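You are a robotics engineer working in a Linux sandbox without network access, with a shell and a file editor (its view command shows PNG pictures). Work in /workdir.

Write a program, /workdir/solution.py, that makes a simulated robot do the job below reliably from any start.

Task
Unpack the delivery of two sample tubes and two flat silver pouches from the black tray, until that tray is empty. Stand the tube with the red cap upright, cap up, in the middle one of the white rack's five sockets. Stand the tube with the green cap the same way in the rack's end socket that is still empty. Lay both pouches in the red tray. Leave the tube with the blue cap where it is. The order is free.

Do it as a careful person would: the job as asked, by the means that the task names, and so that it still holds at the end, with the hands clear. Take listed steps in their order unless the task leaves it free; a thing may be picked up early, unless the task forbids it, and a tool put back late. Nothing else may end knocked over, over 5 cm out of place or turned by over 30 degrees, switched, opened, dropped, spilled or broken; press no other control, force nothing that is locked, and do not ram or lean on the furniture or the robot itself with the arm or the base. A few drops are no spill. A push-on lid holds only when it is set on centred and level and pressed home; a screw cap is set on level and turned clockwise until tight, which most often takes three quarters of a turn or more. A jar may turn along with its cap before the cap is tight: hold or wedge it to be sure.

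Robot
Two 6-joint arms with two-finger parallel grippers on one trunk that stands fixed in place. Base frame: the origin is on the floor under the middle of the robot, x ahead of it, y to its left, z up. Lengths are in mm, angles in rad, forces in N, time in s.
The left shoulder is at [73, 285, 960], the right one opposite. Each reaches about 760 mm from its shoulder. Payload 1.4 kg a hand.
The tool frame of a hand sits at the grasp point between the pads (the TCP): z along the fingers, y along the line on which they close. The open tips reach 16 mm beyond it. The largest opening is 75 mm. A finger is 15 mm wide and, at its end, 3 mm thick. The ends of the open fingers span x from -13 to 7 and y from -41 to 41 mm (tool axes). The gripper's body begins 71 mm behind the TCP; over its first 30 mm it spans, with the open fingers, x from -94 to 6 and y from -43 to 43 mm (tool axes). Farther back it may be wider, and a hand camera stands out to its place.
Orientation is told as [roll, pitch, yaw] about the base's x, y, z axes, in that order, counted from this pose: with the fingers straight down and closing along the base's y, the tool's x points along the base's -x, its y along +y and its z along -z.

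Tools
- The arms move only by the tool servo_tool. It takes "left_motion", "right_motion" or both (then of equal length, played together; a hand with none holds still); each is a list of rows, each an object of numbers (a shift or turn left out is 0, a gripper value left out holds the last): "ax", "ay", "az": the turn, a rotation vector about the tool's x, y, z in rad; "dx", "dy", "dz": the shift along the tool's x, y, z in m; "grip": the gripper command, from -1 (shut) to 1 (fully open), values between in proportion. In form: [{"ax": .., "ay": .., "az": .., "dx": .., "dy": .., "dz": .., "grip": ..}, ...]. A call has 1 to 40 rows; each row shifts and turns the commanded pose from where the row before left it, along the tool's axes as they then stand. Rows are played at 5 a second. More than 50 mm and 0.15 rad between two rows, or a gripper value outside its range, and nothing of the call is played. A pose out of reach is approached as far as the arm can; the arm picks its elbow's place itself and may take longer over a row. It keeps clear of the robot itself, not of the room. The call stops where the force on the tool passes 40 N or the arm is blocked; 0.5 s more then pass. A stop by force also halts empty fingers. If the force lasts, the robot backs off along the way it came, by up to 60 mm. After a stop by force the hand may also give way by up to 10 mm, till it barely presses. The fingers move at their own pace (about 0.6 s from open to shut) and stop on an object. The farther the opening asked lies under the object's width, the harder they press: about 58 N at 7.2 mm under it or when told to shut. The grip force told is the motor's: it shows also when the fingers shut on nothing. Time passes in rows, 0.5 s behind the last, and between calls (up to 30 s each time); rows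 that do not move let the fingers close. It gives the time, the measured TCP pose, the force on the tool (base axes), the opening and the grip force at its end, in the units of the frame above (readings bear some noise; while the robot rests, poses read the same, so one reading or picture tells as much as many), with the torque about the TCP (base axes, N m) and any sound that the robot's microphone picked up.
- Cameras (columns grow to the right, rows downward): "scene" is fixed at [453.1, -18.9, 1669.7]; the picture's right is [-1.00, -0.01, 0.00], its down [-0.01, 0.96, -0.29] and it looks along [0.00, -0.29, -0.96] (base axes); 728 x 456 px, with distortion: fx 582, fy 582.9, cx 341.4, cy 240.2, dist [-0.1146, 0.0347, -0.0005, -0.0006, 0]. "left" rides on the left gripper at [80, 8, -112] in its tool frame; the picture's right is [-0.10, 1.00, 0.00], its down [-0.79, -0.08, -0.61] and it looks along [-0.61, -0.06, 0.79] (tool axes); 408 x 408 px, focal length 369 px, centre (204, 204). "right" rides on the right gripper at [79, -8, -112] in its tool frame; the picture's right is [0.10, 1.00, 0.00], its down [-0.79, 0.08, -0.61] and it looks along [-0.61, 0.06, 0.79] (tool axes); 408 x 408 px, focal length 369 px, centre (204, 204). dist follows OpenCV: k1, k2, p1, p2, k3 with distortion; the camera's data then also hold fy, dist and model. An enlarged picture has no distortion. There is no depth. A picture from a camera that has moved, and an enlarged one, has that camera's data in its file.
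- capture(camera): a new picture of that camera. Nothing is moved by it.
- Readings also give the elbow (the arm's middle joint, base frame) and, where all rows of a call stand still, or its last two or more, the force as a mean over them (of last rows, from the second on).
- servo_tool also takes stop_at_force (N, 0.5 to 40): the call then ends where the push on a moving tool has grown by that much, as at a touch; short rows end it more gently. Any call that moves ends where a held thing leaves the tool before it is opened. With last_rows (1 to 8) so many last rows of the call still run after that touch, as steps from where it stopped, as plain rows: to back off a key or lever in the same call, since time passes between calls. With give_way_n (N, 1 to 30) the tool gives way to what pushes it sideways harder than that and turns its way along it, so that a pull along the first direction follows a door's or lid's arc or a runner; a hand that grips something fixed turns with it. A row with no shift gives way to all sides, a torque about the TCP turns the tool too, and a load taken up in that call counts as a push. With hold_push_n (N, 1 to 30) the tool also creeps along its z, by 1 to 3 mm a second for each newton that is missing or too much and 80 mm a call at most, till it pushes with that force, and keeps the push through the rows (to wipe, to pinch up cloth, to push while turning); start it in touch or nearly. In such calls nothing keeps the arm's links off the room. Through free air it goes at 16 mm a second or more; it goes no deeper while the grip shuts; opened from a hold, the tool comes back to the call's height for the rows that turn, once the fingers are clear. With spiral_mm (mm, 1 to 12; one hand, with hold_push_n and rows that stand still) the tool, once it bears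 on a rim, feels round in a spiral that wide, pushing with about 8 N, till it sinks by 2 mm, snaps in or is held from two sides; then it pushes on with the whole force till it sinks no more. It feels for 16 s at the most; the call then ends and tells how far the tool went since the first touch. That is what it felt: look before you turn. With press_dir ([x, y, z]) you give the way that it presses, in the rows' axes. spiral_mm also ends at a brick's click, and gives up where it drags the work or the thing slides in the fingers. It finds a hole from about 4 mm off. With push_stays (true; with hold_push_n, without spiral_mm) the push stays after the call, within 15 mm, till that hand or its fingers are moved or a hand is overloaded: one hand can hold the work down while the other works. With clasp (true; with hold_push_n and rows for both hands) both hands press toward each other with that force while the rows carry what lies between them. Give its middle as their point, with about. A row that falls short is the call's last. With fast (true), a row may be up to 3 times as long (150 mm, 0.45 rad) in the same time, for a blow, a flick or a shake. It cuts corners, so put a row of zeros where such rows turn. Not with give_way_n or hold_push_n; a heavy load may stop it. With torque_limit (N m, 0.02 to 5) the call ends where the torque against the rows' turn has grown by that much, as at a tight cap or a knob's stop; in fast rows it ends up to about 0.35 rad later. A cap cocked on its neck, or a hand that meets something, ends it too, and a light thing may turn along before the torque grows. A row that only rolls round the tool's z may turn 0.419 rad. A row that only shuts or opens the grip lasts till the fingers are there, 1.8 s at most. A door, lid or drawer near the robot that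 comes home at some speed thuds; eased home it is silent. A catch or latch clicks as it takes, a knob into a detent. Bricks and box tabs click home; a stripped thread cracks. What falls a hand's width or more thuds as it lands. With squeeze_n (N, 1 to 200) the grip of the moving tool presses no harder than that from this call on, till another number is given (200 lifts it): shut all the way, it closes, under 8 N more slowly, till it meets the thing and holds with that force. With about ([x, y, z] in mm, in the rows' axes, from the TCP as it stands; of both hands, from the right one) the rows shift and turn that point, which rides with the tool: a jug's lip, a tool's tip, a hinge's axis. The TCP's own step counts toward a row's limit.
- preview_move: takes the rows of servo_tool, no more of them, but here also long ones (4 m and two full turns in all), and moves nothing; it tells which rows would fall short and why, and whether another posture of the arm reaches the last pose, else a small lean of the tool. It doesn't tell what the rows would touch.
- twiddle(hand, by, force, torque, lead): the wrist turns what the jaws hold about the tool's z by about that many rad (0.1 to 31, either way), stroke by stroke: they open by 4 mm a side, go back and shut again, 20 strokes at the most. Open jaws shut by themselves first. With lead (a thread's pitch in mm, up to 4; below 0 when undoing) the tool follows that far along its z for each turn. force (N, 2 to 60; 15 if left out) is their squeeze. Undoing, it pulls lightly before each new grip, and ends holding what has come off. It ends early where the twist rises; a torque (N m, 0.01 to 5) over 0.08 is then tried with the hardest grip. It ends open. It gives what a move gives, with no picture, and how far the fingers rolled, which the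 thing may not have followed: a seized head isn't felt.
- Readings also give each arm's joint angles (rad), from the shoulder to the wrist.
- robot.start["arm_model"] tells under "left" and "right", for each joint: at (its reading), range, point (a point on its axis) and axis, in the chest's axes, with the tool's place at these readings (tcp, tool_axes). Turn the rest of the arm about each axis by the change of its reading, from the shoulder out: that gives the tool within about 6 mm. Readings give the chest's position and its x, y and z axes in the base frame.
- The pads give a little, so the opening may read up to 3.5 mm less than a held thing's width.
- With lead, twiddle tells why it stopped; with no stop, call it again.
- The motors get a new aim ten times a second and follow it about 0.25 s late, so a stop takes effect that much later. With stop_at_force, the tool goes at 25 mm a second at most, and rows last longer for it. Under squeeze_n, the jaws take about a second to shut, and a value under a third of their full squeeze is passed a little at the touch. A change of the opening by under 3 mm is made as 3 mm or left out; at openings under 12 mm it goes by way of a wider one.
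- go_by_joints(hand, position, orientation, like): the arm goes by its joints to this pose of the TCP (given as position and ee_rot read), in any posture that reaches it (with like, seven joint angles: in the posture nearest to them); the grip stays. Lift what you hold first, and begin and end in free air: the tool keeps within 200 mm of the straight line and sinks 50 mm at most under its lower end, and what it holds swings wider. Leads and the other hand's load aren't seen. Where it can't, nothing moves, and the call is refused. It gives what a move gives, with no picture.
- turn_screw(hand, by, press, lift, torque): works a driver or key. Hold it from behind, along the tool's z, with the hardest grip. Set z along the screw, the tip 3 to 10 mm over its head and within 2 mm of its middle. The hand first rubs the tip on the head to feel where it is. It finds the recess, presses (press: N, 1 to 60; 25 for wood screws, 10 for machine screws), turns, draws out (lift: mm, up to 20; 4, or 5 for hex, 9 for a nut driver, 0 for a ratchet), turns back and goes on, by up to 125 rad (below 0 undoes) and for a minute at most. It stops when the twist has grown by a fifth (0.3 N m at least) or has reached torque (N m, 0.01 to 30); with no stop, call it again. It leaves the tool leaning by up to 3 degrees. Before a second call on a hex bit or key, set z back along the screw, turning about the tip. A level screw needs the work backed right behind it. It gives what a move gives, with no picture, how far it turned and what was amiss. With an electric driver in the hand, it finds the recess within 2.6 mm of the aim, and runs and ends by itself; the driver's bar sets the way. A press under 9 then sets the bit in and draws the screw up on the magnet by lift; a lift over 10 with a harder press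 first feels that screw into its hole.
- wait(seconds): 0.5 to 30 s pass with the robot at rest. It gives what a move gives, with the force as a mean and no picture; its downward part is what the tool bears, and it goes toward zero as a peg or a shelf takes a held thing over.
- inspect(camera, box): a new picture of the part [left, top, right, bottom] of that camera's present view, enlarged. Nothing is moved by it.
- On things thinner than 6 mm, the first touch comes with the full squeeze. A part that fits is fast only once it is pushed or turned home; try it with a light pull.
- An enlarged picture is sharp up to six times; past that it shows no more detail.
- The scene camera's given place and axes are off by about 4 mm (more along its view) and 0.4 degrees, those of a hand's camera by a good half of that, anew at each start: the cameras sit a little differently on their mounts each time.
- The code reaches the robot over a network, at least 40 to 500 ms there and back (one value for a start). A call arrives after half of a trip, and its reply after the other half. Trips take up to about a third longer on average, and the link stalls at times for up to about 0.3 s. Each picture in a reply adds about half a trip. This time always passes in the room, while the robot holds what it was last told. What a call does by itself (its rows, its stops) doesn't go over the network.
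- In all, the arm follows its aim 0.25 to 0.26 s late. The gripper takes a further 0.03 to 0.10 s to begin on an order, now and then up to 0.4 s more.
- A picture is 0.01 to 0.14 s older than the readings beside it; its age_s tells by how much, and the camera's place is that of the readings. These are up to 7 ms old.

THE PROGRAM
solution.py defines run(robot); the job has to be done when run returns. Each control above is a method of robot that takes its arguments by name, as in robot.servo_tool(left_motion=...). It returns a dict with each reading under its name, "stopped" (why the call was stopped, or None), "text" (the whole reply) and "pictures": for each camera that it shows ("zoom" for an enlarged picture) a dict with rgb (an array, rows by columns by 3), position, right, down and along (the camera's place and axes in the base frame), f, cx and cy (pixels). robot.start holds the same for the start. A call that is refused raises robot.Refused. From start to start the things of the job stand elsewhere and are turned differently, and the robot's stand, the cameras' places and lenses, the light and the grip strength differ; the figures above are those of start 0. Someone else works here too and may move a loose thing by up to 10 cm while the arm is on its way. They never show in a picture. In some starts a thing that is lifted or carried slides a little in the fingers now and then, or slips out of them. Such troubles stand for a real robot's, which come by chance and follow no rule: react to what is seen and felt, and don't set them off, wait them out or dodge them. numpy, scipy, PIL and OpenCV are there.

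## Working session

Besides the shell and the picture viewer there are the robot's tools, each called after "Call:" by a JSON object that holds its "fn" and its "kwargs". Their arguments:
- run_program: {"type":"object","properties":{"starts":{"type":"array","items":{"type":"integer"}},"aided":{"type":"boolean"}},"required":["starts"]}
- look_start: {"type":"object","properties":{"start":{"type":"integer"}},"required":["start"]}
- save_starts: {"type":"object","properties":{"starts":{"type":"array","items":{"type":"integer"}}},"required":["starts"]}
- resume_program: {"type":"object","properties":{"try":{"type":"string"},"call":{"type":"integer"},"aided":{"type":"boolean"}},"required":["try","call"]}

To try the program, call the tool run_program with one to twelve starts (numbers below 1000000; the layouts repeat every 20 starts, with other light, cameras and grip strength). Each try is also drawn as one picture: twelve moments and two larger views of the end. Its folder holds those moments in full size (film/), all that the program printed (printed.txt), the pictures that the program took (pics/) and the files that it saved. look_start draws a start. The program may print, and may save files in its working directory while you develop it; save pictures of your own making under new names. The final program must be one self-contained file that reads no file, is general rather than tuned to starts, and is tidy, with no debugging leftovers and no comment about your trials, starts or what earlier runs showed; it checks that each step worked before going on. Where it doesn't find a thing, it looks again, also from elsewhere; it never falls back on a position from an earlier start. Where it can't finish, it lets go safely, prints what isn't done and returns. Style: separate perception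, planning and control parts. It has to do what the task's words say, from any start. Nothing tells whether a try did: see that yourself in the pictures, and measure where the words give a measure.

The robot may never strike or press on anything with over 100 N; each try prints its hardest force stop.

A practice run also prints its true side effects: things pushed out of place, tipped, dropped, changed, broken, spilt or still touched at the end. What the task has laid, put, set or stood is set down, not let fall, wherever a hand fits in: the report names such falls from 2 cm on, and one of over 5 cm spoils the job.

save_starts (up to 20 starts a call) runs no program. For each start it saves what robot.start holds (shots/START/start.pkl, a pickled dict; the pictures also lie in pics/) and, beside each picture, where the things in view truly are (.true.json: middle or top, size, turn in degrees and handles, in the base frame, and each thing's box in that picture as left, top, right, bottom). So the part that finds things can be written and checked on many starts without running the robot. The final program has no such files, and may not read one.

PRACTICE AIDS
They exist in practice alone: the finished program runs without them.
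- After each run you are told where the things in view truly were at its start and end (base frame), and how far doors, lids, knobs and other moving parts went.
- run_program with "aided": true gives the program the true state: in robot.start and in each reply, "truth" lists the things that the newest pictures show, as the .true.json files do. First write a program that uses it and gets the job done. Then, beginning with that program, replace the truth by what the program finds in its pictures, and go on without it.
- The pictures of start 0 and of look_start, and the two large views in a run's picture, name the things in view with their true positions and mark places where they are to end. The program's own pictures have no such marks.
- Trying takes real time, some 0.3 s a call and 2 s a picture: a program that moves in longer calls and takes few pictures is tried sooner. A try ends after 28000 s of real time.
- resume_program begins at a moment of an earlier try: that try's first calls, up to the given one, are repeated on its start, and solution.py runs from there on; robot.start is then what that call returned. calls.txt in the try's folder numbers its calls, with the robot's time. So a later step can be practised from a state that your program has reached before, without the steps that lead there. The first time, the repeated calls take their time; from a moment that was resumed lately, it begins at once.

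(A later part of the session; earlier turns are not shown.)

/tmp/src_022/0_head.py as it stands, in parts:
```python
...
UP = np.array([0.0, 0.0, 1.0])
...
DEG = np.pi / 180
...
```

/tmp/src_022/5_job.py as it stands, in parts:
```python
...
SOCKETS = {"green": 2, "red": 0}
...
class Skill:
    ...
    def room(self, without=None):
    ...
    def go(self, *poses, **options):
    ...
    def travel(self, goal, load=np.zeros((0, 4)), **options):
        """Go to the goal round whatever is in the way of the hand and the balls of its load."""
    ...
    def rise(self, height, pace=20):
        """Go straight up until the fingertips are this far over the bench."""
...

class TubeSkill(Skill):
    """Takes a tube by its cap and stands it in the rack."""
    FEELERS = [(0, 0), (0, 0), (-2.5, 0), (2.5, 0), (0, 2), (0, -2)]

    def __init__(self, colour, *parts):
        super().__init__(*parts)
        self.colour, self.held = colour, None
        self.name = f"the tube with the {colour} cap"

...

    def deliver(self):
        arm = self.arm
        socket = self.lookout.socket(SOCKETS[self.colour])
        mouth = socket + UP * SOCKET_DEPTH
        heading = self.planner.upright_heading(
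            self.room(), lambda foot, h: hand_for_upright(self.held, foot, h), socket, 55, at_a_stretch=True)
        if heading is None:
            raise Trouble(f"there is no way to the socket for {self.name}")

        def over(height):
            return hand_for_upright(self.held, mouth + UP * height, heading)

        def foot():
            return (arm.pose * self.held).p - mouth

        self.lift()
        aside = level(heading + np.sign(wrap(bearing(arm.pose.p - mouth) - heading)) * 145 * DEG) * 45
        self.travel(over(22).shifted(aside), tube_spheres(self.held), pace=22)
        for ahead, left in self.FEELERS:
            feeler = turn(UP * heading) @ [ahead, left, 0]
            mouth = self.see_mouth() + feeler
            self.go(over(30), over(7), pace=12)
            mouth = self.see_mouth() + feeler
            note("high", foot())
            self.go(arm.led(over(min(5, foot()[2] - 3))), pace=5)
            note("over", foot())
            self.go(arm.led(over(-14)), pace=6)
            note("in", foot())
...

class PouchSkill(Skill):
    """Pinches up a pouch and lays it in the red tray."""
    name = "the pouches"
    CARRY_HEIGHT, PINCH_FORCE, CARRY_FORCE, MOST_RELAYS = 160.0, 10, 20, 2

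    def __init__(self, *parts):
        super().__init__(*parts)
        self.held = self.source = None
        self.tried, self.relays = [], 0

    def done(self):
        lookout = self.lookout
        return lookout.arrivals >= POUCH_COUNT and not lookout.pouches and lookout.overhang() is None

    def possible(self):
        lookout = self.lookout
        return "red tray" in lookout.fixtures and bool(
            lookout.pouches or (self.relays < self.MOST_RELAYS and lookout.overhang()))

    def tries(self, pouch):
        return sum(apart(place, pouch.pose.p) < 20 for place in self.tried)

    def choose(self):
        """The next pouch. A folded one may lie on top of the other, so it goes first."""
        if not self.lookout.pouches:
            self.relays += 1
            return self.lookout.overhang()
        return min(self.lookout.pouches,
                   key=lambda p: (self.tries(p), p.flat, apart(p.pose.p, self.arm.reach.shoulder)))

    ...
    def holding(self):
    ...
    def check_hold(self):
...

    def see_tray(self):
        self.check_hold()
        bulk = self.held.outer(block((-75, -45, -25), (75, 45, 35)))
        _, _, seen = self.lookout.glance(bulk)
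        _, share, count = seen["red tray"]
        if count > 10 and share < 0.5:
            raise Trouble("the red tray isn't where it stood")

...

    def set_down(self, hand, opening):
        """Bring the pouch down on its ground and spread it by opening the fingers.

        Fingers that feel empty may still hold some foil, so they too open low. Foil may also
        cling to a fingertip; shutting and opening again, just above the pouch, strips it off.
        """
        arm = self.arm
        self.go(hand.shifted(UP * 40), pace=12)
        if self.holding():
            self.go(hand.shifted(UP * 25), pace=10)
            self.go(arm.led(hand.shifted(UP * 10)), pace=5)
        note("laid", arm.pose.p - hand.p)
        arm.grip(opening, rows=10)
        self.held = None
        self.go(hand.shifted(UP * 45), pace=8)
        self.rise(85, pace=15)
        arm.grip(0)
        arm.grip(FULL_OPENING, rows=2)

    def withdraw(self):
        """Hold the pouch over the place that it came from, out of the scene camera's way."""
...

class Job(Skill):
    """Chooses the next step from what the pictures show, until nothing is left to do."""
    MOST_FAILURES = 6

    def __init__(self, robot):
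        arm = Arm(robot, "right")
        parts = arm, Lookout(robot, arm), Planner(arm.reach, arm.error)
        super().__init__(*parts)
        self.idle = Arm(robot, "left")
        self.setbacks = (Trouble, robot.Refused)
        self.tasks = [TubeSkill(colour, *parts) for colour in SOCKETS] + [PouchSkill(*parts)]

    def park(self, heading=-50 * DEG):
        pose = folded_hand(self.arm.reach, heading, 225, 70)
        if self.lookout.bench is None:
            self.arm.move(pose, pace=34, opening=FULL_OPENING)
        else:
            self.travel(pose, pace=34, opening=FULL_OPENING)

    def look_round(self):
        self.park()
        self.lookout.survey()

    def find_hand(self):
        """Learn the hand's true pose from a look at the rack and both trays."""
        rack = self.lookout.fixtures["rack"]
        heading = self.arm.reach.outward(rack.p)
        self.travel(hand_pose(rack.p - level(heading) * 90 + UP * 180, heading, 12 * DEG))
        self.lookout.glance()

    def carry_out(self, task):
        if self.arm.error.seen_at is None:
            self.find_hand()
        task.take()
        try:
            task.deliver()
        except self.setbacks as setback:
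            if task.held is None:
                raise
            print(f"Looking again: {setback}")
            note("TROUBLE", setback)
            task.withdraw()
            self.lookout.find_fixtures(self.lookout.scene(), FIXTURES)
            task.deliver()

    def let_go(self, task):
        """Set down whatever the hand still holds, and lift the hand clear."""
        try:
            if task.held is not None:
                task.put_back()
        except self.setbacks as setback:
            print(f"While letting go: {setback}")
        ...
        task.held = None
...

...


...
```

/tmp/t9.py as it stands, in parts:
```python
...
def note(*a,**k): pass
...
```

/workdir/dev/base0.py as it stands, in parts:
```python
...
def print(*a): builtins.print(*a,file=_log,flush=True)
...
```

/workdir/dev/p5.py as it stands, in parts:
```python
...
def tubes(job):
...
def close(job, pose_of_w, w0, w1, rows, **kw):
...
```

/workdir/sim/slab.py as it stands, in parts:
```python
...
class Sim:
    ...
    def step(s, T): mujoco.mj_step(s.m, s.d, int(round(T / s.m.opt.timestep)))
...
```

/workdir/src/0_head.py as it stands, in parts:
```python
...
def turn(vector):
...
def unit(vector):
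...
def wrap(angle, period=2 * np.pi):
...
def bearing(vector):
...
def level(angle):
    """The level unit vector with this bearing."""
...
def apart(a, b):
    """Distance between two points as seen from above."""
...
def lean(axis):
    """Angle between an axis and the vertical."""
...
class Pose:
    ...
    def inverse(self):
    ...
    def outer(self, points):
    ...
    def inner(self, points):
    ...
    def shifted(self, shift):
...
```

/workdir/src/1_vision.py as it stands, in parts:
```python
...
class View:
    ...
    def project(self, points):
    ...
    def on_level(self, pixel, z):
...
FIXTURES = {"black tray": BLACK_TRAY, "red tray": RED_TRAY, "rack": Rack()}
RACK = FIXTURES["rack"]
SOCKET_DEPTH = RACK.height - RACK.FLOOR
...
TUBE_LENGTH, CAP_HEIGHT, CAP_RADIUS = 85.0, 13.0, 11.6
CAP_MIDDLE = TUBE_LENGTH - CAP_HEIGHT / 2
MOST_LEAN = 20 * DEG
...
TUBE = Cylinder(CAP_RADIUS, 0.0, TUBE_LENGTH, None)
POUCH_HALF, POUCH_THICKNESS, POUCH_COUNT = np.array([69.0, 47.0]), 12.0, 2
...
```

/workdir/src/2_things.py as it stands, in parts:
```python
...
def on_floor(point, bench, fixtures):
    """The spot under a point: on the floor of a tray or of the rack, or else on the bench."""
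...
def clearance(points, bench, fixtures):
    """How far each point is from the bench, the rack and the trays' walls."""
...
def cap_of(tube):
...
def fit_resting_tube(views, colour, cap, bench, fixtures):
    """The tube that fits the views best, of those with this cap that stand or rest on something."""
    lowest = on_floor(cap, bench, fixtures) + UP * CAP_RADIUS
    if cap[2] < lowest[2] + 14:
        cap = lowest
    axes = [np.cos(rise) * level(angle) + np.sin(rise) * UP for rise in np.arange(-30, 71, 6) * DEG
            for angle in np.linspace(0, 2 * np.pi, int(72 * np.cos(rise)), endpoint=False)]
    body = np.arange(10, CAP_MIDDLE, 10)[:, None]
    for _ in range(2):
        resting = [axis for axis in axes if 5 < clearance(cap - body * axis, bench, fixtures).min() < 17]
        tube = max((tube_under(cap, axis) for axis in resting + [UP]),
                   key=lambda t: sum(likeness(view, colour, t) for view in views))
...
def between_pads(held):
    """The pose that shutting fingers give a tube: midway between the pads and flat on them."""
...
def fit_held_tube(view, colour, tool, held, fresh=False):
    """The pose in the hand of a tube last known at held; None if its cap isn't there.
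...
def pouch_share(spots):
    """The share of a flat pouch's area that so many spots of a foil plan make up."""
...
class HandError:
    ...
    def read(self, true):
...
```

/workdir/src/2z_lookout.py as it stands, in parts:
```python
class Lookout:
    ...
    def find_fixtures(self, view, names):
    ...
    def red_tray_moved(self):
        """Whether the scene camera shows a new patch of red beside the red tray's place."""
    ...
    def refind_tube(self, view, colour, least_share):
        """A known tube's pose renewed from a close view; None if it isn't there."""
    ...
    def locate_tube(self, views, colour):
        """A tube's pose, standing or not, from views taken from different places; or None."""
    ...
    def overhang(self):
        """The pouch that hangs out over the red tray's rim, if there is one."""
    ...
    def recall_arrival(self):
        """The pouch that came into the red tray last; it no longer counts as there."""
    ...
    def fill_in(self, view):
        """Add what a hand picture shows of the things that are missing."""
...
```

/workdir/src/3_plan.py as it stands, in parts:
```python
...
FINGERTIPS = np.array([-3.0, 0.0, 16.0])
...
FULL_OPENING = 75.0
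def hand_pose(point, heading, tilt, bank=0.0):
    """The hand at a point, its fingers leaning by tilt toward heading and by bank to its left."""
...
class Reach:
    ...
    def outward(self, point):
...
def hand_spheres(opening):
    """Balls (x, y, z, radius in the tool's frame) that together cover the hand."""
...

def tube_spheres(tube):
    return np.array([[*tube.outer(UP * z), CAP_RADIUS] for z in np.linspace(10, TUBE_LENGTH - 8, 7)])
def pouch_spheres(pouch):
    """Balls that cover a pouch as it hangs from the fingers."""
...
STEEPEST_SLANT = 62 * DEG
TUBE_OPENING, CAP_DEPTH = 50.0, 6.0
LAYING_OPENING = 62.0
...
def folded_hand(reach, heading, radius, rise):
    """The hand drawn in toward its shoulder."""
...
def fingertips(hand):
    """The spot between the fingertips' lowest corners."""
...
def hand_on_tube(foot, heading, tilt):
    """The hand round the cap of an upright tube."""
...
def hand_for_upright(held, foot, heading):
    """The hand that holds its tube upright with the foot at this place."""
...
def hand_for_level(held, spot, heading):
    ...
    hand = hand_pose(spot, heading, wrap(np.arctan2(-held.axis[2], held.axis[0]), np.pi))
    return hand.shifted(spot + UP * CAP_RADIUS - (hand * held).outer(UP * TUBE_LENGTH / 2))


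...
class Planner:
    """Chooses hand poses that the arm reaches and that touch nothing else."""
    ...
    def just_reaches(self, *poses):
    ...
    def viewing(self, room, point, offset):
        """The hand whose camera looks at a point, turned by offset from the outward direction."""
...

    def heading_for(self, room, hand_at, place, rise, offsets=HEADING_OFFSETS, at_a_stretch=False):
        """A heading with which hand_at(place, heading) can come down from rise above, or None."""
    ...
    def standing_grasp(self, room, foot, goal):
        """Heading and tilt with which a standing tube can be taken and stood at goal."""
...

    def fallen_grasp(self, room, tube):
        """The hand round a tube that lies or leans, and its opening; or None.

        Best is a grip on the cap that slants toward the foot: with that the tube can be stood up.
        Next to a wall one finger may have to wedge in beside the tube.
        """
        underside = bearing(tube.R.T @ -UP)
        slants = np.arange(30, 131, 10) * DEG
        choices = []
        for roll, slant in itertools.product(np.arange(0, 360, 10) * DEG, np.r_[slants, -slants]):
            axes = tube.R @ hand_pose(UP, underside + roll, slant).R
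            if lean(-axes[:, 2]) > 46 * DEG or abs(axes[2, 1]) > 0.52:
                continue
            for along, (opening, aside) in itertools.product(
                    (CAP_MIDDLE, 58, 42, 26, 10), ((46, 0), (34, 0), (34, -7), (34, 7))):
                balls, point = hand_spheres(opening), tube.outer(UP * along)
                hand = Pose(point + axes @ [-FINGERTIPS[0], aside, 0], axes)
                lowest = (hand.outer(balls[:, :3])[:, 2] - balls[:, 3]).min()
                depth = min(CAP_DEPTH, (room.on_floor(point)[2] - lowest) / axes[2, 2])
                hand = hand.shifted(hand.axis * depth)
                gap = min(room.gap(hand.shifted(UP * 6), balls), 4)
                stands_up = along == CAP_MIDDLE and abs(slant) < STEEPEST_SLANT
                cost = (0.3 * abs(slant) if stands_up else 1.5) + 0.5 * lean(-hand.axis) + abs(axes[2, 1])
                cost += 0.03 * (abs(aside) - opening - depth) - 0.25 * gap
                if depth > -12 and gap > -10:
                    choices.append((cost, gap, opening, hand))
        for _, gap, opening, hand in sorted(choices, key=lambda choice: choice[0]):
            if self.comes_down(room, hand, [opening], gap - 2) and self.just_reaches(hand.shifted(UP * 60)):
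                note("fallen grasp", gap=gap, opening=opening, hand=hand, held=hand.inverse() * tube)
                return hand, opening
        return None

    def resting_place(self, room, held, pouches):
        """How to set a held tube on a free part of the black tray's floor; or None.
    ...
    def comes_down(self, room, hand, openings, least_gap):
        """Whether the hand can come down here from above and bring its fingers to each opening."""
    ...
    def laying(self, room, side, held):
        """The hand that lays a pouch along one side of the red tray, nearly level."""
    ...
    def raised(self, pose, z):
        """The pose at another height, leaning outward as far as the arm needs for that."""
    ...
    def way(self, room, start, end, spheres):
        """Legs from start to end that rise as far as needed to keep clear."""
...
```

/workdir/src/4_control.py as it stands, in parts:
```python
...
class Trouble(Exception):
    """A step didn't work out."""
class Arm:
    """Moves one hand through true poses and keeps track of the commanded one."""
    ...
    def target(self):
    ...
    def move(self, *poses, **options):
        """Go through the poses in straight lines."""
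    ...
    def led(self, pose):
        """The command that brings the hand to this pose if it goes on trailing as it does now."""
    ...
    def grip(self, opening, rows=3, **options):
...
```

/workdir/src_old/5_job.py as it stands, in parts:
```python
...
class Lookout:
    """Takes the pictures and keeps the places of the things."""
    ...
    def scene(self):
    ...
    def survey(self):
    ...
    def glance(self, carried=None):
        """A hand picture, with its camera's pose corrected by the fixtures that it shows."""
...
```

```bash
cd /workdir; python3 - <<'E'
def sub(path, old, new, n=1):
    s=open(path).read(); assert s.count(old)>=1, (path, old); assert n!=1 or s.count(old)==1, (path, old, s.count(old)); open(path,'w').write(s.replace(old,new))
p='/workdir/src/2_things.py'
sub(p,'''    lowest = on_floor(cap, bench, fixtures) + UP * CAP_RADIUS
    if cap[2] < lowest[2] + 14:
        cap = lowest
''','''    floor = on_floor(cap, bench, fixtures)
    if cap[2] < floor[2] + CAP_RADIUS + 14:
        cap = floor + UP * CAP_RADIUS
''')
sub(p,'''        resting = [axis for axis in axes if 5 < clearance(cap - body * axis, bench, fixtures).min() < 17]
''','''        gaps = [clearance(cap - body * axis, floor[2], fixtures) for axis in axes]
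        resting = [axis for axis, gap in zip(axes, gaps) if gap.min() > 4 and gap[2:].min() < 13.5]
''')
p='/workdir/src/3_plan.py'
s=open(p).read()
a=s.index('    def fallen_grasp'); b=s.index('    def resting_place')
s=s[:a]+'''    def fallen_grasp(self, room, tube):
        """The hand round a tube that lies or leans, and its opening; or None.

        Best is a grip on the cap that slants toward the foot: with that the tube can be stood up.
        Next to a wall one finger may have to wedge in beside the tube.
        """
        underside = bearing(tube.R.T @ -UP)
        slants = np.arange(30, 131, 10) * DEG
        choices = []
        for roll, slant in itertools.product(np.arange(0, 360, 10) * DEG, np.r_[slants, -slants]):
            axes = tube.R @ hand_pose(UP, underside + roll, slant).R
            if lean(-axes[:, 2]) > 46 * DEG or abs(axes[2, 1]) > 0.52:
                continue
            for along, (opening, aside) in itertools.product(
                    (CAP_MIDDLE, 58, 42, 26, 10), ((46, 0), (34, 0), (34, -7), (34, 7), (34, -10), (34, 10))):
                stands_up = along == CAP_MIDDLE and abs(slant) < STEEPEST_SLANT
                balls, point = hand_spheres(opening), tube.outer(UP * along)
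                hand = Pose(point + axes @ [-FINGERTIPS[0], aside, 0], axes)
                spare = room.on_floor(point)[2] - (hand.outer(balls[:, :3])[:, 2] - balls[:, 3]).min()
                depth = min(CAP_DEPTH if stands_up else -5, spare / axes[2, 2])
                hand = hand.shifted(hand.axis * depth)
                gap = min(room.gap(hand.shifted(UP * 6), balls), 4)
                if depth > -12 and gap > -10 and room.gap(hand, between_fingertips(opening)) > 0:
                    cost = 0.3 * abs(slant) if stands_up else 1.5 + 0.005 * abs(along - 50)
                    cost += 0.5 * lean(-hand.axis) + abs(axes[2, 1]) - 0.25 * gap
                    choices.append((cost + 0.03 * (abs(aside) - opening - depth), gap, opening, hand))
        for _, gap, opening, hand in sorted(choices, key=lambda choice: choice[0]):
            if self.comes_down(room, hand, [opening], gap - 2) and self.just_reaches(hand.shifted(UP * 60)):
                note("fallen grasp", gap=gap, opening=opening, hand=hand, held=hand.inverse() * tube)
                return hand, opening
        return None

'''+s[b:]
s=s.replace('''def tube_spheres(''','''def between_fingertips(opening):
    """Points, as balls without size, on the line along which the fingertips close."""
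    return np.array([[FINGERTIPS[0], y, FINGERTIPS[2] - 2, 0] for y in np.linspace(-1, 1, 15) * (opening / 2 + 3)])


def tube_spheres(''')
s=s.replace('''    return hand.shifted(spot + UP * CAP_RADIUS - (hand * held).outer(UP * TUBE_LENGTH / 2))
''','''    hand = hand.shifted(spot + UP * CAP_RADIUS - (hand * held).outer(UP * TUBE_LENGTH / 2))
    return hand.shifted(UP * max(spot[2] + 2 - fingertips(hand)[2], 0))
''')
open(p,'w').write(s)
E
python3 /tmp/t8.py; python3 /tmp/t9.py
```

```text
0.0:2/0 0.1:1/-6 1.0:4/-0 1.1:2/-0 2.0:3/0 2.1:12/-0 3.0:0/0 3.1:1/0 4.0:2/-0 4.1:19/30 5.0:1/3 5.1:5/6 6.0:2/-1 6.1:4/-0 7.0:2/-0 7.1:47/-12 8.0:1/-0 8.1:2/0 9.0:3/-0 9.1:4/-3 10.0:4/-0 10.1:2/-0 15.0:1/-0 15.1:3/-0 0.5
0 1 cap [  6. 231.  54.] foot [  0. 153.  46.] r 494 op 34 gap 2.1 lean 24 bank -0 cap in hand [-3.  7. -6.] slant -60 ('upright', array([-75.,  50.]), -102) 0.6 0.1
1 0 cap [ 35. 163.  12.] foot [-43. 156.  12.] r 519 op 34 gap -7.7 lean 36 bank 30 cap in hand [-37.  -7.  24.] slant 110 ('level', array([-50.,  75.]), -90) 0.4 0.0
1 1 cap [-74. 125.  16.] foot [  5. 125.  16.] r 409 op 34 gap 2.7 lean 30 bank 0 cap in hand [-3. 10.  6.] slant -60 ('upright', array([-50.,  75.]), -102) 0.5 0.1
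2 1 cap [-54.  24.  16.] foot [-28.  98.  16.] r 420 op 46 gap 10.0 lean 30 bank -0 cap in hand [-3.  0.  6.] slant 60 ('upright', array([-25.,  50.]), 0) 0.5 0.0
4 0 cap [-89.  41.  16.] foot [-18.  75.  16.] r 425 op 46 gap 10.0 lean 30 bank -0 cap in hand [-3. -0.  6.] slant -60 ('upright', array([-50., 100.]), -102) 0.5 0.0
4 1 cap [157. 162.  12.] foot [ 89. 162.  51.] r 640 NONE 7.5
5 0 cap [-37. 138.  75.] foot [-37. 177.   7.] r 403 op 46 gap 30.9 lean 0 bank 0 cap in hand [-3. -0. -6.] slant 30 ('upright', array([-25.,  50.]), 0) 0.7 0.0
5 1 cap [111. 164.  12.] foot [ 33. 156.  20.] r 548 op 34 gap -6.6 lean 26 bank 10 cap in hand [ -3. -10.   7.] slant 120 ('level', array([-25.,  75.]), -90) 0.7 0.0
6 0 cap [-124.   74.   16.] foot [-79.  10.  16.] r 346 op 46 gap 10.7 lean 0 bank 0 cap in hand [50.  0.  5.] slant -90 ('level', array([-25.,  75.]), -90) 0.5 0.0
6 1 cap [-2. 20. 16.] foot [25. 93. 16.] r 480 op 46 gap 10.0 lean 30 bank 0 cap in hand [-3. -0.  6.] slant -60 ('upright', array([-25.,  75.]), -102) 0.5 0.0
7 0 cap [-12.  82.  16.] foot [-32. 153.  40.] r 431 op 46 gap 17.0 lean 2 bank 0 cap in hand [-22.   0.  12.] slant 110 ('level', array([ 0., 75.]), -90) 0.4 0.0
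7 1 cap [144. 186.  12.] foot [146. 108.   3.] r 583 op 34 gap 4.6 lean 21 bank 20 cap in hand [-3.  0. 11.] slant -90 ('level', array([ 0., 75.]), -90) 2.6 0.0
8 0 cap [-150.  162.   12.] foot [-71. 162.  12.] r 278 op 46 gap 2.6 lean 41 bank 10 cap in hand [-3.  0. 12.] slant -50 ('upright', array([  0., 100.]), -102) 0.5 0.1
9 0 cap [-88.  93.  16.] foot [-13. 113.  16.] r 397 op 46 gap 10.0 lean 30 bank 0 cap in hand [-3. -0.  6.] slant -60 ('upright', array([-50.,  75.]), -102) 0.5 0.1
9 1 cap [ 52. 134.  72.] foot [ 52. 173.   4.] r 532 op 46 gap 26.3 lean 10 bank -10 cap in hand [-3. -0. -6.] slant -30 ('upright', array([-50.,  75.]), -90) 0.7 0.1
10 0 cap [122.  17.  16.] foot [82. 84. 16.] r 598 op 46 gap 10.0 lean 30 bank -0 cap in hand [-48.   0.  32.] slant 120 ('level', array([-25.,  75.]), -90) 0.6 0.0
10 1 cap [38. 84. 16.] foot [109. 117.  16.] r 496 op 46 gap 10.0 lean 30 bank -0 cap in hand [-3. -0.  6.] slant -60 ('upright', array([-25.,  75.]), -102) 0.5 0.1
15 0 cap [-149.  161.   12.] foot [-71. 162.  12.] r 280 op 46 gap 1.9 lean 41 bank -10 cap in hand [-3.  0. 12.] slant -50 ('upright', array([-0., 50.]), -102) 0.5 0.1
15 1 cap [177. 168.  12.] foot [100. 154.  12.] r 606 op 46 gap 6.0 lean 30 bank -0 cap in hand [-21.   0.  16.] slant 120 ('level', array([-0., 75.]), -90) 1.0 0.0
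```

```bash
cd /workdir; python3 - <<'E'
def sub(path, old, new, n=1):
    s=open(path).read(); assert s.count(old)>=1, (path, old); assert n!=1 or s.count(old)==1, (path, old, s.count(old)); open(path,'w').write(s.replace(old,new))
p='/workdir/src/2_things.py'
sub(p,'body = np.arange(10, CAP_MIDDLE, 10)[:, None]','body = np.arange(10, CAP_MIDDLE - 5, 5)[:, None]')
sub(p,'clearance(cap - body * axis, floor[2], fixtures)','clearance(cap - body * axis, floor[2] + 3, fixtures)')
sub(p,'gap.min() > 4 and gap[2:].min() < 13.5','gap.min() > 2 and gap[4:].min() < 11.5')
E
python3 /tmp/t8.py; python3 dev/caps.py 4 1 019_start27:1-32:right
```

```text
0.0:2/0 0.1:1/-6 1.0:4/-0 1.1:2/-0 2.0:3/0 2.1:12/-0 3.0:0/0 3.1:1/0 4.0:2/-0 4.1:45/12 5.0:1/3 5.1:5/6 6.0:2/-1 6.1:4/-0 7.0:2/-0 7.1:5/-6 8.0:1/-0 8.1:2/0 9.0:3/-0 9.1:4/-3 10.0:4/-0 10.1:2/-0 15.0:1/-0 15.1:3/-0 0.4
```

View /tmp/m.png

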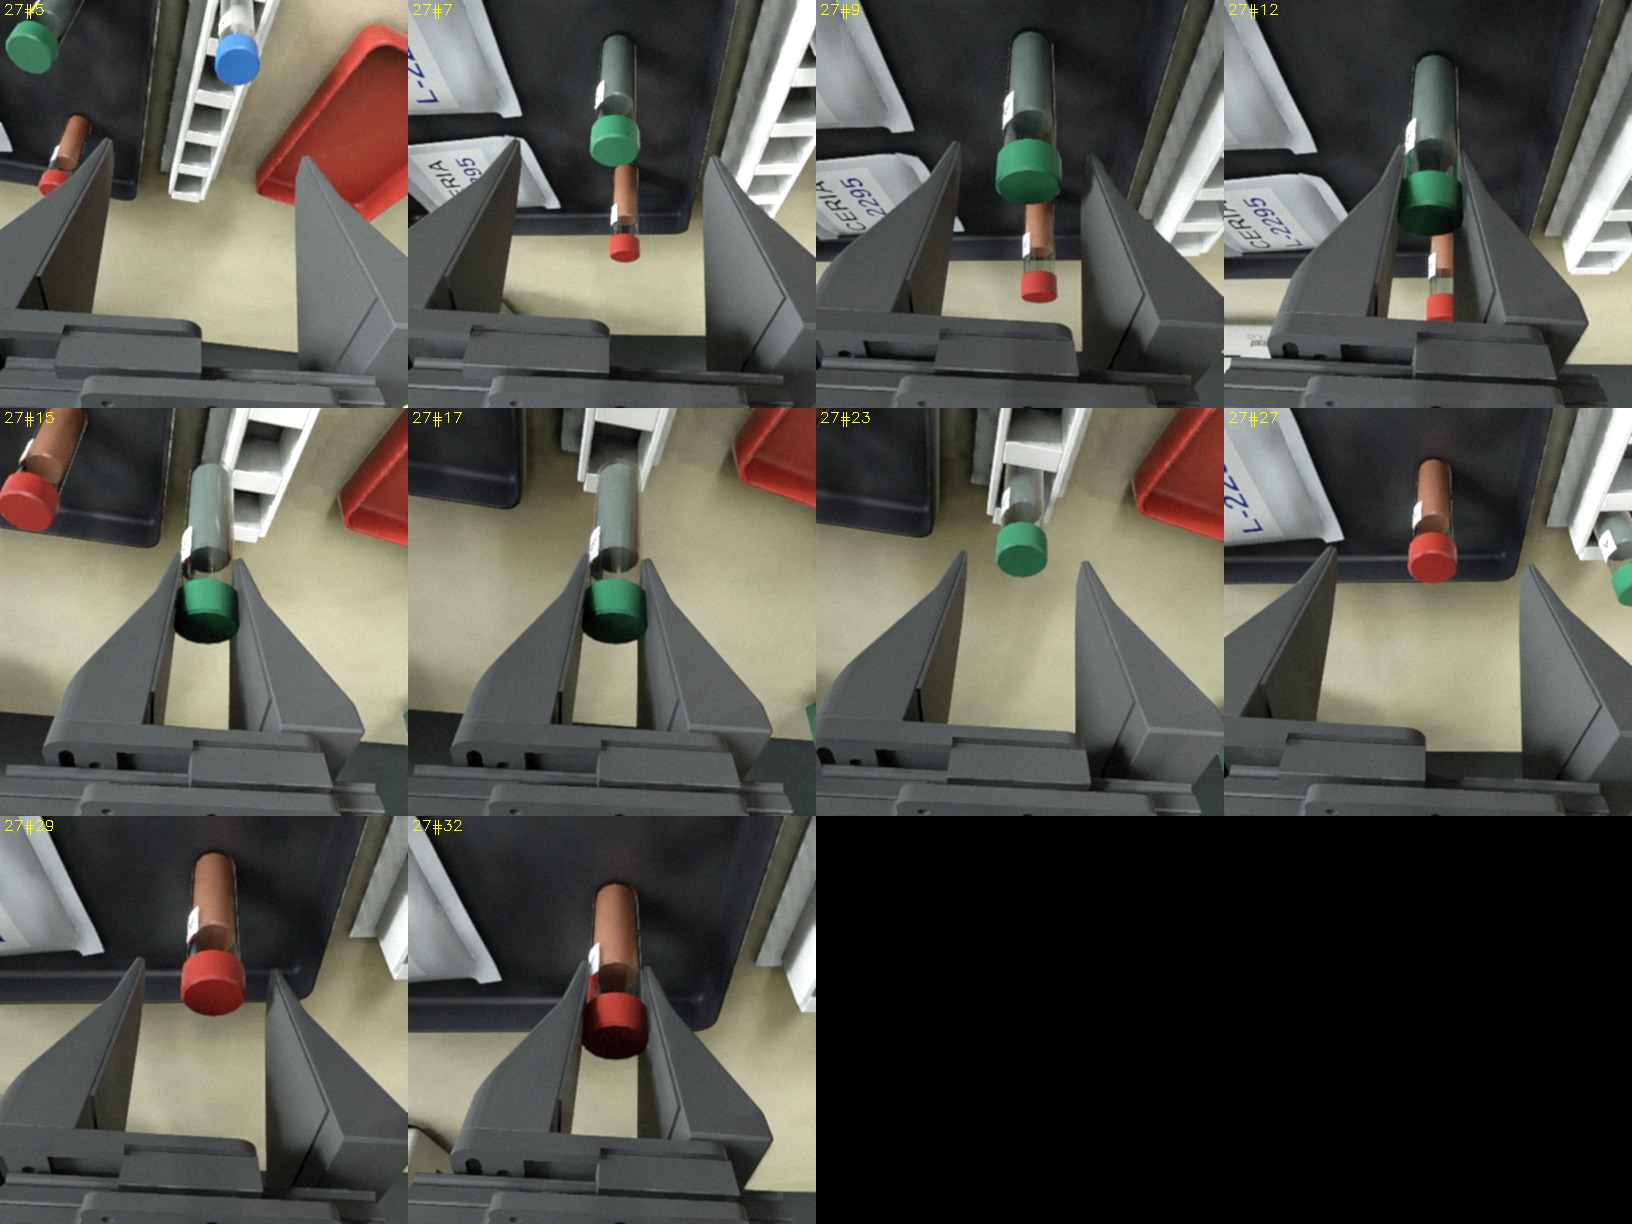

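```bash
cd /workdir; python3 - <<'E'
def sub(path, old, new, n=1):
    s=open(path).read(); assert s.count(old)>=1, (path, old); assert n!=1 or s.count(old)==1, (path, old, s.count(old)); open(path,'w').write(s.replace(old,new))
p='/workdir/src/3_plan.py'
sub(p,'((46, 0), (34, 0), (34, -7), (34, 7), (34, -10), (34, 10))','((46, 0), (30, 0), (36, -3), (36, 3), (32, -6), (32, 6))')
sub(p,'''                    cost = 0.3 * abs(slant) if stands_up else 1.5 + 0.005 * abs(along - 50)
                    cost += 0.5 * lean(-hand.axis) + abs(axes[2, 1]) - 0.25 * gap
                    choices.append((cost + 0.03 * (abs(aside) - opening - depth), gap, opening, hand))
''','''                    slack = opening / 2 - abs(aside) - CAP_RADIUS
                    cost = 0.3 * abs(slant) if stands_up else 1.5 + 0.005 * abs(along - 50)
                    cost += 0.5 * lean(-hand.axis) + abs(axes[2, 1]) - 0.03 * (slack + gap + depth)
                    choices.append((cost - 0.2 * (min(slack, 3) + min(gap, 0)), gap, opening, hand))
''')
sub(p,'''    def heading_for(''','''    def search_points(self, bench):
        """Points that cover the bench within the arm's reach, in the order of one sweep."""
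        x, y, _ = self.reach.shoulder
        across = np.arange(-340, 221, 140)
        return [np.array([x + ahead, y + left, bench])
                for ahead, row in ((370, across), (510, across[::-1])) for left in row]

    def heading_for(''')

p='/workdir/src/5_job.py'
s=open(p).read()
a=s.index('class TubeSkill'); b=s.index('class PouchSkill')
s=s[:a-2]+'''
    def look_at(self, point, offset=0.0):
        """A hand picture of a point; None if the arm can't get there."""
        hand = self.planner.viewing(self.room(), point, offset)
        if hand is None:
            return None
        self.travel(hand, opening=FULL_OPENING)
        return self.lookout.glance()[0]


class TubeSkill(Skill):
    """Takes a tube by its cap and stands it in the rack. One that fell over is stood up first."""
    FEELERS = [(0, 0), (0, 0), (-2.5, 0), (2.5, 0), (0, 2), (0, -2)]

    def __init__(self, colour, *parts):
        super().__init__(*parts)
        self.colour, self.held = colour, None
        self.name = f"the tube with the {colour} cap"
        self.in_doubt = self.fallen = self.placed = False

    def done(self):
        if not (self.placed and self.possible()):
            return False
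        _, caps = self.lookout.sightings[self.colour]
        return any(apart(cap, self.lookout.socket(SOCKETS[self.colour])) < 14 for cap in caps)

    def possible(self):
        lookout = self.lookout
        return self.colour in lookout.sightings and "rack" in lookout.fixtures and lookout.free_end is not None

    def examine(self):
        """Find out from several sides how the tube stands or lies."""
        lookout = self.lookout
        view, caps = lookout.sightings[self.colour]
        point = view.on_level(view.project(caps[0]), lookout.bench + 25)
        views = [view]
        for offset in np.array([-40, 40, 0]) * DEG:
            view = self.look_at(point, offset) if len(views) < 3 else None
            views += [view] if view else []
        tube = lookout.locate_tube(views, self.colour)
        note("examined", tube=tube)
        if tube is None:
            lookout.no_caps.append(caps[0])
            raise Trouble(f"{self.name} isn't where it seemed to be")
        lookout.tubes[self.colour] = tube

    def see_free(self, least_share=0.6):
        tube = self.lookout.refind_tube(self.lookout.glance()[0], self.colour, least_share)
        if tube is None:
            raise Trouble(f"{self.name} isn't where it was expected")
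        self.lookout.tubes[self.colour] = tube
        return tube

    def see_held(self, fresh=False):
        """Renew the tube's pose in the hand; gives how well the fixtures fit."""
        view, tool, seen = self.lookout.glance(self.held.outer(TUBE.hull))
        if self.arm.opening < 13:
            self.held = None
        elif lean(-self.held.axis) < STEEPEST_SLANT or not self.fallen:
            self.held = fit_held_tube(view, self.colour, tool, self.held, fresh)
        if self.held is None:
            raise Trouble(f"{self.name} isn't in the hand")
        note("held", held=self.held)
        return seen

    def see_mouth(self):
        """The middle of the mouth of the tube's socket."""
        rack, share, _ = self.see_held()["rack"]
        if share < 0.55:
            raise Trouble("the rack isn't where it stood")
        self.lookout.fixtures["rack"] = rack
        return self.lookout.socket(SOCKETS[self.colour]) + UP * SOCKET_DEPTH

    def reach_for_standing(self, tube):
        plan = self.planner.standing_grasp(self.room(without=self.colour), tube.p,
                                           self.lookout.socket(SOCKETS[self.colour]))
        if plan is None:
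            raise Trouble(f"there is no way to grip {self.name}")
        heading, tilt = plan
        note("plan", heading=heading / DEG, tilt=tilt / DEG)
        self.travel(hand_on_tube(tube.p + UP * 50 - level(heading) * 25, heading, tilt), opening=FULL_OPENING)
        grasp = hand_on_tube(self.see_free().p, heading, tilt)
        self.go(grasp.shifted(UP * 35), grasp.shifted(UP * 6), pace=15, opening=TUBE_OPENING)
        grasp = hand_on_tube(self.see_free().p, heading, tilt)
        self.go(self.arm.led(grasp.shifted(UP * 1.5)), pace=8)

    def reach_for_fallen(self, tube):
        plan = self.planner.fallen_grasp(self.room(without=self.colour), tube)
        if plan is None:
            raise Trouble(f"there is no way to grip {self.name}")
        grasp, opening = plan
        self.travel(grasp.shifted(UP * 45), opening=TUBE_OPENING)
        grasp = grasp.shifted(self.see_free(0.35).p - tube.p)
        self.go(self.arm.led(grasp.shifted(UP * 28)), pace=8, opening=opening)
        self.go(self.arm.led(grasp.shifted(UP * 10)), pace=6)
        self.go(self.arm.led(grasp.shifted(-UP * 3)), pace=4)
        note("at fallen", self.arm.pose.p - grasp.p)

    def take(self):
        arm, lookout = self.arm, self.lookout
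        if self.in_doubt or self.colour not in lookout.tubes:
            self.examine()
        tube = lookout.tubes[self.colour]
        self.in_doubt, self.placed, self.fallen = True, False, lean(tube.axis) > MOST_LEAN
        if self.fallen:
            self.reach_for_fallen(tube)
        else:
            self.reach_for_standing(tube)
        arm.grip(0, squeeze_n=25)
        self.held = arm.pose.inverse() * lookout.tubes.pop(self.colour)
        if self.fallen:
            self.held = between_pads(self.held)
        self.see_held(fresh=True)

    def lift(self):
        """Raise the whole tube above the rack's top."""
        tube = self.arm.target * self.held
        missing = self.lookout.bench + RACK.height + 22 - min(tube.p[2], cap_of(tube)[2])
        if missing > 0:
            self.go(self.arm.target.shifted(UP * missing), pace=15)

    def deliver(self):
        if self.fallen:
            self.put_back()
        else:
            self.insert()

    def insert(self):
        arm = self.arm
        socket = self.lookout.socket(SOCKETS[self.colour])
        mouth = socket + UP * SOCKET_DEPTH
        heading = self.planner.heading_for(
            self.room(), lambda foot, h: hand_for_upright(self.held, foot, h), socket, 55, at_a_stretch=True)
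        if heading is None:
            raise Trouble(f"there is no way to the socket for {self.name}")

        def over(height):
            return hand_for_upright(self.held, mouth + UP * height, heading)

        def foot():
            return (arm.pose * self.held).p - mouth

        self.lift()
        aside = level(heading + np.sign(wrap(bearing(arm.pose.p - mouth) - heading)) * 145 * DEG) * 45
        self.travel(over(22).shifted(aside), tube_spheres(self.held), pace=22)
        for ahead, left in self.FEELERS:
            feeler = turn(UP * heading) @ [ahead, left, 0]
            mouth = self.see_mouth() + feeler
            self.go(over(30), over(7), pace=12)
            mouth = self.see_mouth() + feeler
            note("high", foot())
            self.go(arm.led(over(min(5, foot()[2] - 3))), pace=5)
            note("over", foot())
            self.go(arm.led(over(-14)), pace=6)
            note("in", foot())
            if foot()[2] < -7:
                break
            self.go(over(30), pace=10)
        else:
            raise Trouble(f"{self.name} won't go into its socket")
        self.go(arm.led(over(-SOCKET_DEPTH - 1)), pace=8)
        note("down", foot())
        if foot()[2] > 8 - SOCKET_DEPTH:
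            raise Trouble(f"{self.name} doesn't reach the socket's floor")
        if arm.opening < 13:
            self.held = None
            raise Trouble(f"{self.name} slipped out above its socket")
        self.release(Pose(mouth - UP * SOCKET_DEPTH))
        self.see_free()
        self.placed = True

    def release(self, tube):
        """Let go of the tube, which rests in this pose, and back off."""
        self.arm.grip(TUBE_OPENING - 5, rows=4)
        self.held = None
        self.lookout.tubes[self.colour] = tube
        hand = self.arm.target
        self.go(hand.shifted(UP * 30), hand.shifted(UP * 60 - unit(hand.axis * [1, 1, 0]) * 15), pace=20)

    def withdraw(self):
        """Hold the tube over the black tray, out of the scene camera's way."""
        self.lift()
        self.see_held()
        plan = self.planner.resting_place(self.room(), self.held, self.lookout.pouches)
        if plan is None:
            raise Trouble(f"there is no free spot for {self.name}")
        hand_for, spot, heading = plan
        note("resting", hand_for.__name__, spot=spot, heading=heading / DEG)
        self.travel(hand_for(self.held, spot + UP * 45, heading), tube_spheres(self.held), pace=22)
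        return plan

    def put_back(self):
        """Set the tube down on the black tray's floor."""
        hand_for, spot, heading = self.withdraw()
        self.see_held(fresh=not self.fallen)
        self.go(hand_for(self.held, spot + UP * 10, heading), pace=12)
        self.go(self.arm.led(hand_for(self.held, spot - UP * 5, heading)), pace=5)
        note("rests", (self.arm.pose * self.held), spot)
        self.release(self.arm.pose * self.held)


'''+s[b:]

s=s.replace('''        self.held = self.source = None
        self.tried, self.relays = [], 0

    def done(self):
        lookout = self.lookout
        return lookout.arrivals >= POUCH_COUNT and not lookout.pouches and lookout.overhang() is None

    def possible(self):
        lookout = self.lookout
        return "red tray" in lookout.fixtures and bool(
            lookout.pouches or (self.relays < self.MOST_RELAYS and lookout.overhang()))
''','''        self.held = self.source = None
        self.tried, self.relays, self.laid = [], 0, 0

    def fell_in(self):
        """Whether more pouches have come into the red tray than were laid there."""
        return self.lookout.arrivals > self.laid

    def done(self):
        lookout = self.lookout
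        return (self.laid >= POUCH_COUNT and lookout.arrivals > 0 and not lookout.pouches
                and lookout.overhang() is None)

    def possible(self):
        lookout = self.lookout
        amiss = self.relays < self.MOST_RELAYS and (self.fell_in() or lookout.overhang())
        return "red tray" in lookout.fixtures and bool(lookout.pouches or amiss)
''')
s=s.replace('''        if not self.lookout.pouches:
            self.relays += 1
            return self.lookout.overhang()
''','''        if self.fell_in() and self.relays < self.MOST_RELAYS:
            self.relays += 1
            return self.lookout.recall_arrival()
        if not self.lookout.pouches:
            self.relays += 1
            return self.lookout.overhang()
''')
a=s.index('    def see_tray'); b=s.index('    def set_down')
s=s[:a]+'''    def deliver(self):
        self.check_hold()
        lookout = self.lookout
        tray, load = lookout.fixtures["red tray"], lookout.loads[-1]
        laden = pouch_share(load) > 0.1
        side = -load[:, 1].mean() if laden else tray.inner(self.arm.reach.shoulder)[1]
        hand = self.planner.laying(self.room(), np.copysign(1, side), self.held)
        above = hand and self.planner.raised(hand, hand.p[2] + self.CARRY_HEIGHT)
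        if above is None:
            raise Trouble("there is no way into the red tray")
        note("lay", hand=hand, tilt=lean(-hand.axis) / DEG)
        self.rise(self.CARRY_HEIGHT, pace=14)
        self.check_hold()
        self.travel(above, pouch_spheres(self.held), pace=22)
        self.go(hand.shifted(UP * 65), pace=15)
        if lookout.red_tray_moved():
            raise Trouble("the red tray isn't where it stood")
        self.laid += self.set_down(hand.shifted(UP * (6 if laden else 0)), LAYING_OPENING)

'''+s[b:]
s=s.replace('''        cling to a fingertip; shutting and opening again, just above the pouch, strips it off.
        """
        arm = self.arm
        self.go(hand.shifted(UP * 40), pace=12)
        if self.holding():
''','''        cling to a fingertip; shutting and opening again, just above the pouch, strips it off.
        Tells whether the hold lasted all the way down.
        """
        arm = self.arm
        self.go(hand.shifted(UP * 40), pace=12)
        lasted = self.holding()
        if lasted:
''')
s=s.replace('''        arm.grip(FULL_OPENING, rows=2)
''','''        arm.grip(FULL_OPENING, rows=2)
        return lasted
''')
a=s.index('class Job')
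s=s[:a]+'''class Job(Skill):
    """Chooses the next step from what the pictures show, until nothing is left to do."""
    MOST_FAILURES, MOST_TURNS, FAILURES_IN_A_ROW = 8, 12, 4

    def __init__(self, robot):
        arm = Arm(robot, "right")
        parts = arm, Lookout(robot, arm), Planner(arm.reach, arm.error)
        super().__init__(*parts)
        self.idle = Arm(robot, "left")
        self.setbacks = (Trouble, robot.Refused)
        self.tasks = [TubeSkill(colour, *parts) for colour in SOCKETS] + [PouchSkill(*parts)]
        self.turns, self.failures = (dict.fromkeys(self.tasks, 0) for _ in range(2))

    def attempt(self, step, *arguments):
        """Run a step and tell whether it worked."""
        try:
            step(*arguments)
        except self.setbacks as setback:
            print(f"Setback: {setback}")
            note("TROUBLE", setback)
            return False
        return True

    def park(self, heading, rise):
        pose = folded_hand(self.arm.reach, heading, 225, rise)
        if self.lookout.bench is None:
            self.go(pose, pace=34, opening=FULL_OPENING)
        else:
            self.travel(pose, pace=34, opening=FULL_OPENING)

    def look_round(self, heading=-50 * DEG, rise=70):
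        self.attempt(self.park, heading, rise)
        self.lookout.survey()

    def look_closely(self, point):
        if self.arm.error.seen_at is None and "rack" in self.lookout.fixtures:
            self.find_hand()
        view = self.look_at(point)
        if view:
            self.lookout.fill_in(view)

    def find_hand(self):
        """Learn the hand's true pose from a look at the rack and both trays."""
        fixtures = self.lookout.fixtures
        middle = (fixtures.get("rack") or fixtures["red tray"]).p
        heading = self.arm.reach.outward(middle)
        self.travel(hand_pose(middle - level(heading) * 90 + UP * 180, heading, 12 * DEG))
        self.lookout.glance()

    def open_tasks(self):
        return [task for task in self.tasks if not task.done()
                and self.turns[task] < self.MOST_TURNS and self.failures[task] < self.MOST_FAILURES]

    def ready_task(self):
        return min((task for task in self.open_tasks() if task.possible()),
                   key=lambda task: self.failures[task] // self.FAILURES_IN_A_ROW, default=None)

    def next_task(self):
        """A task that can go on. What is missing is sought with the arm elsewhere, then close up."""
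        if self.open_tasks() and not self.ready_task():
            self.look_round(-90 * DEG, 110)
        if self.lookout.bench is not None:
            for point in self.planner.search_points(self.lookout.bench):
                if self.open_tasks() and not self.ready_task():
                    self.attempt(self.look_closely, point)
        return self.ready_task()

    def carry_out(self, task):
        if self.arm.error.seen_at is None:
            self.find_hand()
        task.take()
        try:
            task.deliver()
        except self.setbacks as setback:
            if task.held is None:
                raise
            print(f"Looking again: {setback}")
            note("TROUBLE", setback)
            task.withdraw()
            self.lookout.find_fixtures(self.lookout.scene(), FIXTURES)
            task.deliver()

    def let_go(self, task):
        """Set down whatever the hand still holds, and lift the hand clear."""
        if task.held is not None:
            self.attempt(task.put_back)
        if task.held is not None:
            self.attempt(self.sink)
        task.held = None
        self.attempt(self.arm.grip, max(self.arm.asked_opening, TUBE_OPENING - 5))
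        self.attempt(self.rise, 110)

    def sink(self):
        """Lower the hand until it, or what it holds, rests on something."""
        arm = self.arm
        for _ in range(int(fingertips(arm.pose)[2] - self.lookout.bench) // 8):
            height = arm.pose.p[2]
            self.go(arm.target.shifted(-UP * 8), pace=5)
            if height - arm.pose.p[2] < 2:
                break

    def run(self):
        if self.idle.pose.p[1] < 150:
            self.idle.move(folded_hand(self.idle.reach, -65 * DEG, 240, 90))
        self.look_round()
        while task := self.next_task():
            self.turns[task] += 1
            if not self.attempt(self.carry_out, task):
                self.failures[task] += 1
                self.let_go(task)
            self.look_round()
        left = [task.name for task in self.tasks if not task.done()]
        print("Not in place: " + ", ".join(left) if left else "All is unpacked.")


def run(robot):
    Job(robot).run()
'''
open(p,'w').write(s)
E
python3 /tmp/t9.py | cut -c1-170; python3 --version
```

```text
0 1 cap [  6. 231.  54.] foot [  0. 153.  46.] r 494 op 36 gap 2.1 lean 24 bank -0 cap in hand [-3.  3. -6.] slant -60 ('upright', array([-75.,  50.]), -102) 0.6 0.1
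1 0 cap [ 35. 163.  12.] foot [-43. 156.  12.] r 519 op 32 gap -7.7 lean 36 bank 30 cap in hand [-37.  -6.  24.] slant 110 ('level', array([-50.,  75.]), -90) 0.5 0.0
1 1 cap [-74. 125.  16.] foot [  5. 125.  16.] r 409 op 36 gap -1.8 lean 31 bank 10 cap in hand [-3.  3. 11.] slant -60 ('upright', array([-50.,  75.]), -102) 0.5 0.1
2 1 cap [-55.  24.  16.] foot [-28.  98.  16.] r 420 op 46 gap 10.0 lean 30 bank 0 cap in hand [-3. -0.  6.] slant -60 ('upright', array([-25.,  50.]), -102) 0.5 0.1
4 0 cap [-89.  41.  16.] foot [-18.  75.  16.] r 425 op 46 gap 10.0 lean 30 bank -0 cap in hand [-3. -0.  6.] slant -60 ('upright', array([-50., 100.]), -102) 0.5 0.0
4 1 cap [157. 162.  12.] foot [141.  87.  28.] r 640 NONE 3.4
5 0 cap [-37. 138.  75.] foot [-37. 177.   7.] r 403 op 46 gap 30.9 lean 0 bank 0 cap in hand [-3. -0. -6.] slant 30 ('upright', array([-25.,  50.]), 0) 0.6 0.0
5 1 cap [111. 164.  12.] foot [ 33. 156.  20.] r 548 op 32 gap -7.0 lean 26 bank 10 cap in hand [-3. -6.  8.] slant 120 ('level', array([-25.,  75.]), -90) 0.6 0.0
6 0 cap [-124.   74.   16.] foot [-79.  10.  16.] r 346 op 46 gap 2.5 lean 0 bank 0 cap in hand [34.  0.  5.] slant -90 ('level', array([-25.,  75.]), -90) 0.4 0.0
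6 1 cap [-2. 20. 16.] foot [25. 93. 16.] r 480 op 46 gap 10.0 lean 30 bank 0 cap in hand [-3. -0.  6.] slant -60 ('upright', array([-25.,  75.]), -102) 0.5 0.1
7 0 cap [-12.  82.  16.] foot [-32. 153.  40.] r 431 op 46 gap 17.0 lean 2 bank 0 cap in hand [-22.   0.  12.] slant 110 ('level', array([ 0., 75.]), -90) 0.4 0.0
7 1 cap [144. 186.  11.] foot [ 67. 172.  11.] r 584 op 46 gap 1.8 lean 30 bank -0 cap in hand [-3.  0.  6.] slant 120 ('level', array([ 0., 75.]), -90) 1.0 0.0
8 0 cap [-150.  162.   12.] foot [-71. 162.  12.] r 278 op 46 gap -0.4 lean 30 bank 0 cap in hand [-3.  0.  6.] slant -60 ('upright', array([  0., 100.]), -102) 0.4 0.0
9 0 cap [-88.  93.  16.] foot [-13. 113.  16.] r 397 op 46 gap 10.0 lean 30 bank 0 cap in hand [-3. -0.  6.] slant -60 ('upright', array([-50.,  75.]), -102) 0.5 0.0
9 1 cap [ 52. 134.  72.] foot [ 52. 173.   4.] r 532 op 46 gap 26.3 lean 10 bank -10 cap in hand [-3. -0. -6.] slant -30 ('upright', array([-50.,  75.]), -90) 0.7 0.1
10 0 cap [122.  17.  16.] foot [82. 84. 16.] r 598 op 46 gap 2.8 lean 30 bank -0 cap in hand [-35.   0.  24.] slant 120 ('level', array([-25.,  75.]), -90) 0.6 0.0
10 1 cap [38. 84. 16.] foot [109. 117.  16.] r 496 op 46 gap 10.0 lean 30 bank -0 cap in hand [-3. -0.  6.] slant -60 ('upright', array([-25.,  75.]), -102) 0.5 0.1
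15 0 cap [-149.  161.   12.] foot [-71. 162.  12.] r 280 op 46 gap -1.2 lean 30 bank 0 cap in hand [-3.  0.  6.] slant -60 ('upright', array([-0., 50.]), -102) 0.5 0.1
15 1 cap [177. 168.  12.] foot [100. 154.  12.] r 606 op 46 gap 6.0 lean 30 bank -0 cap in hand [-21.   0.  16.] slant 120 ('level', array([-0., 75.]), -90) 0.8 0.0
Python 3.13.15
```

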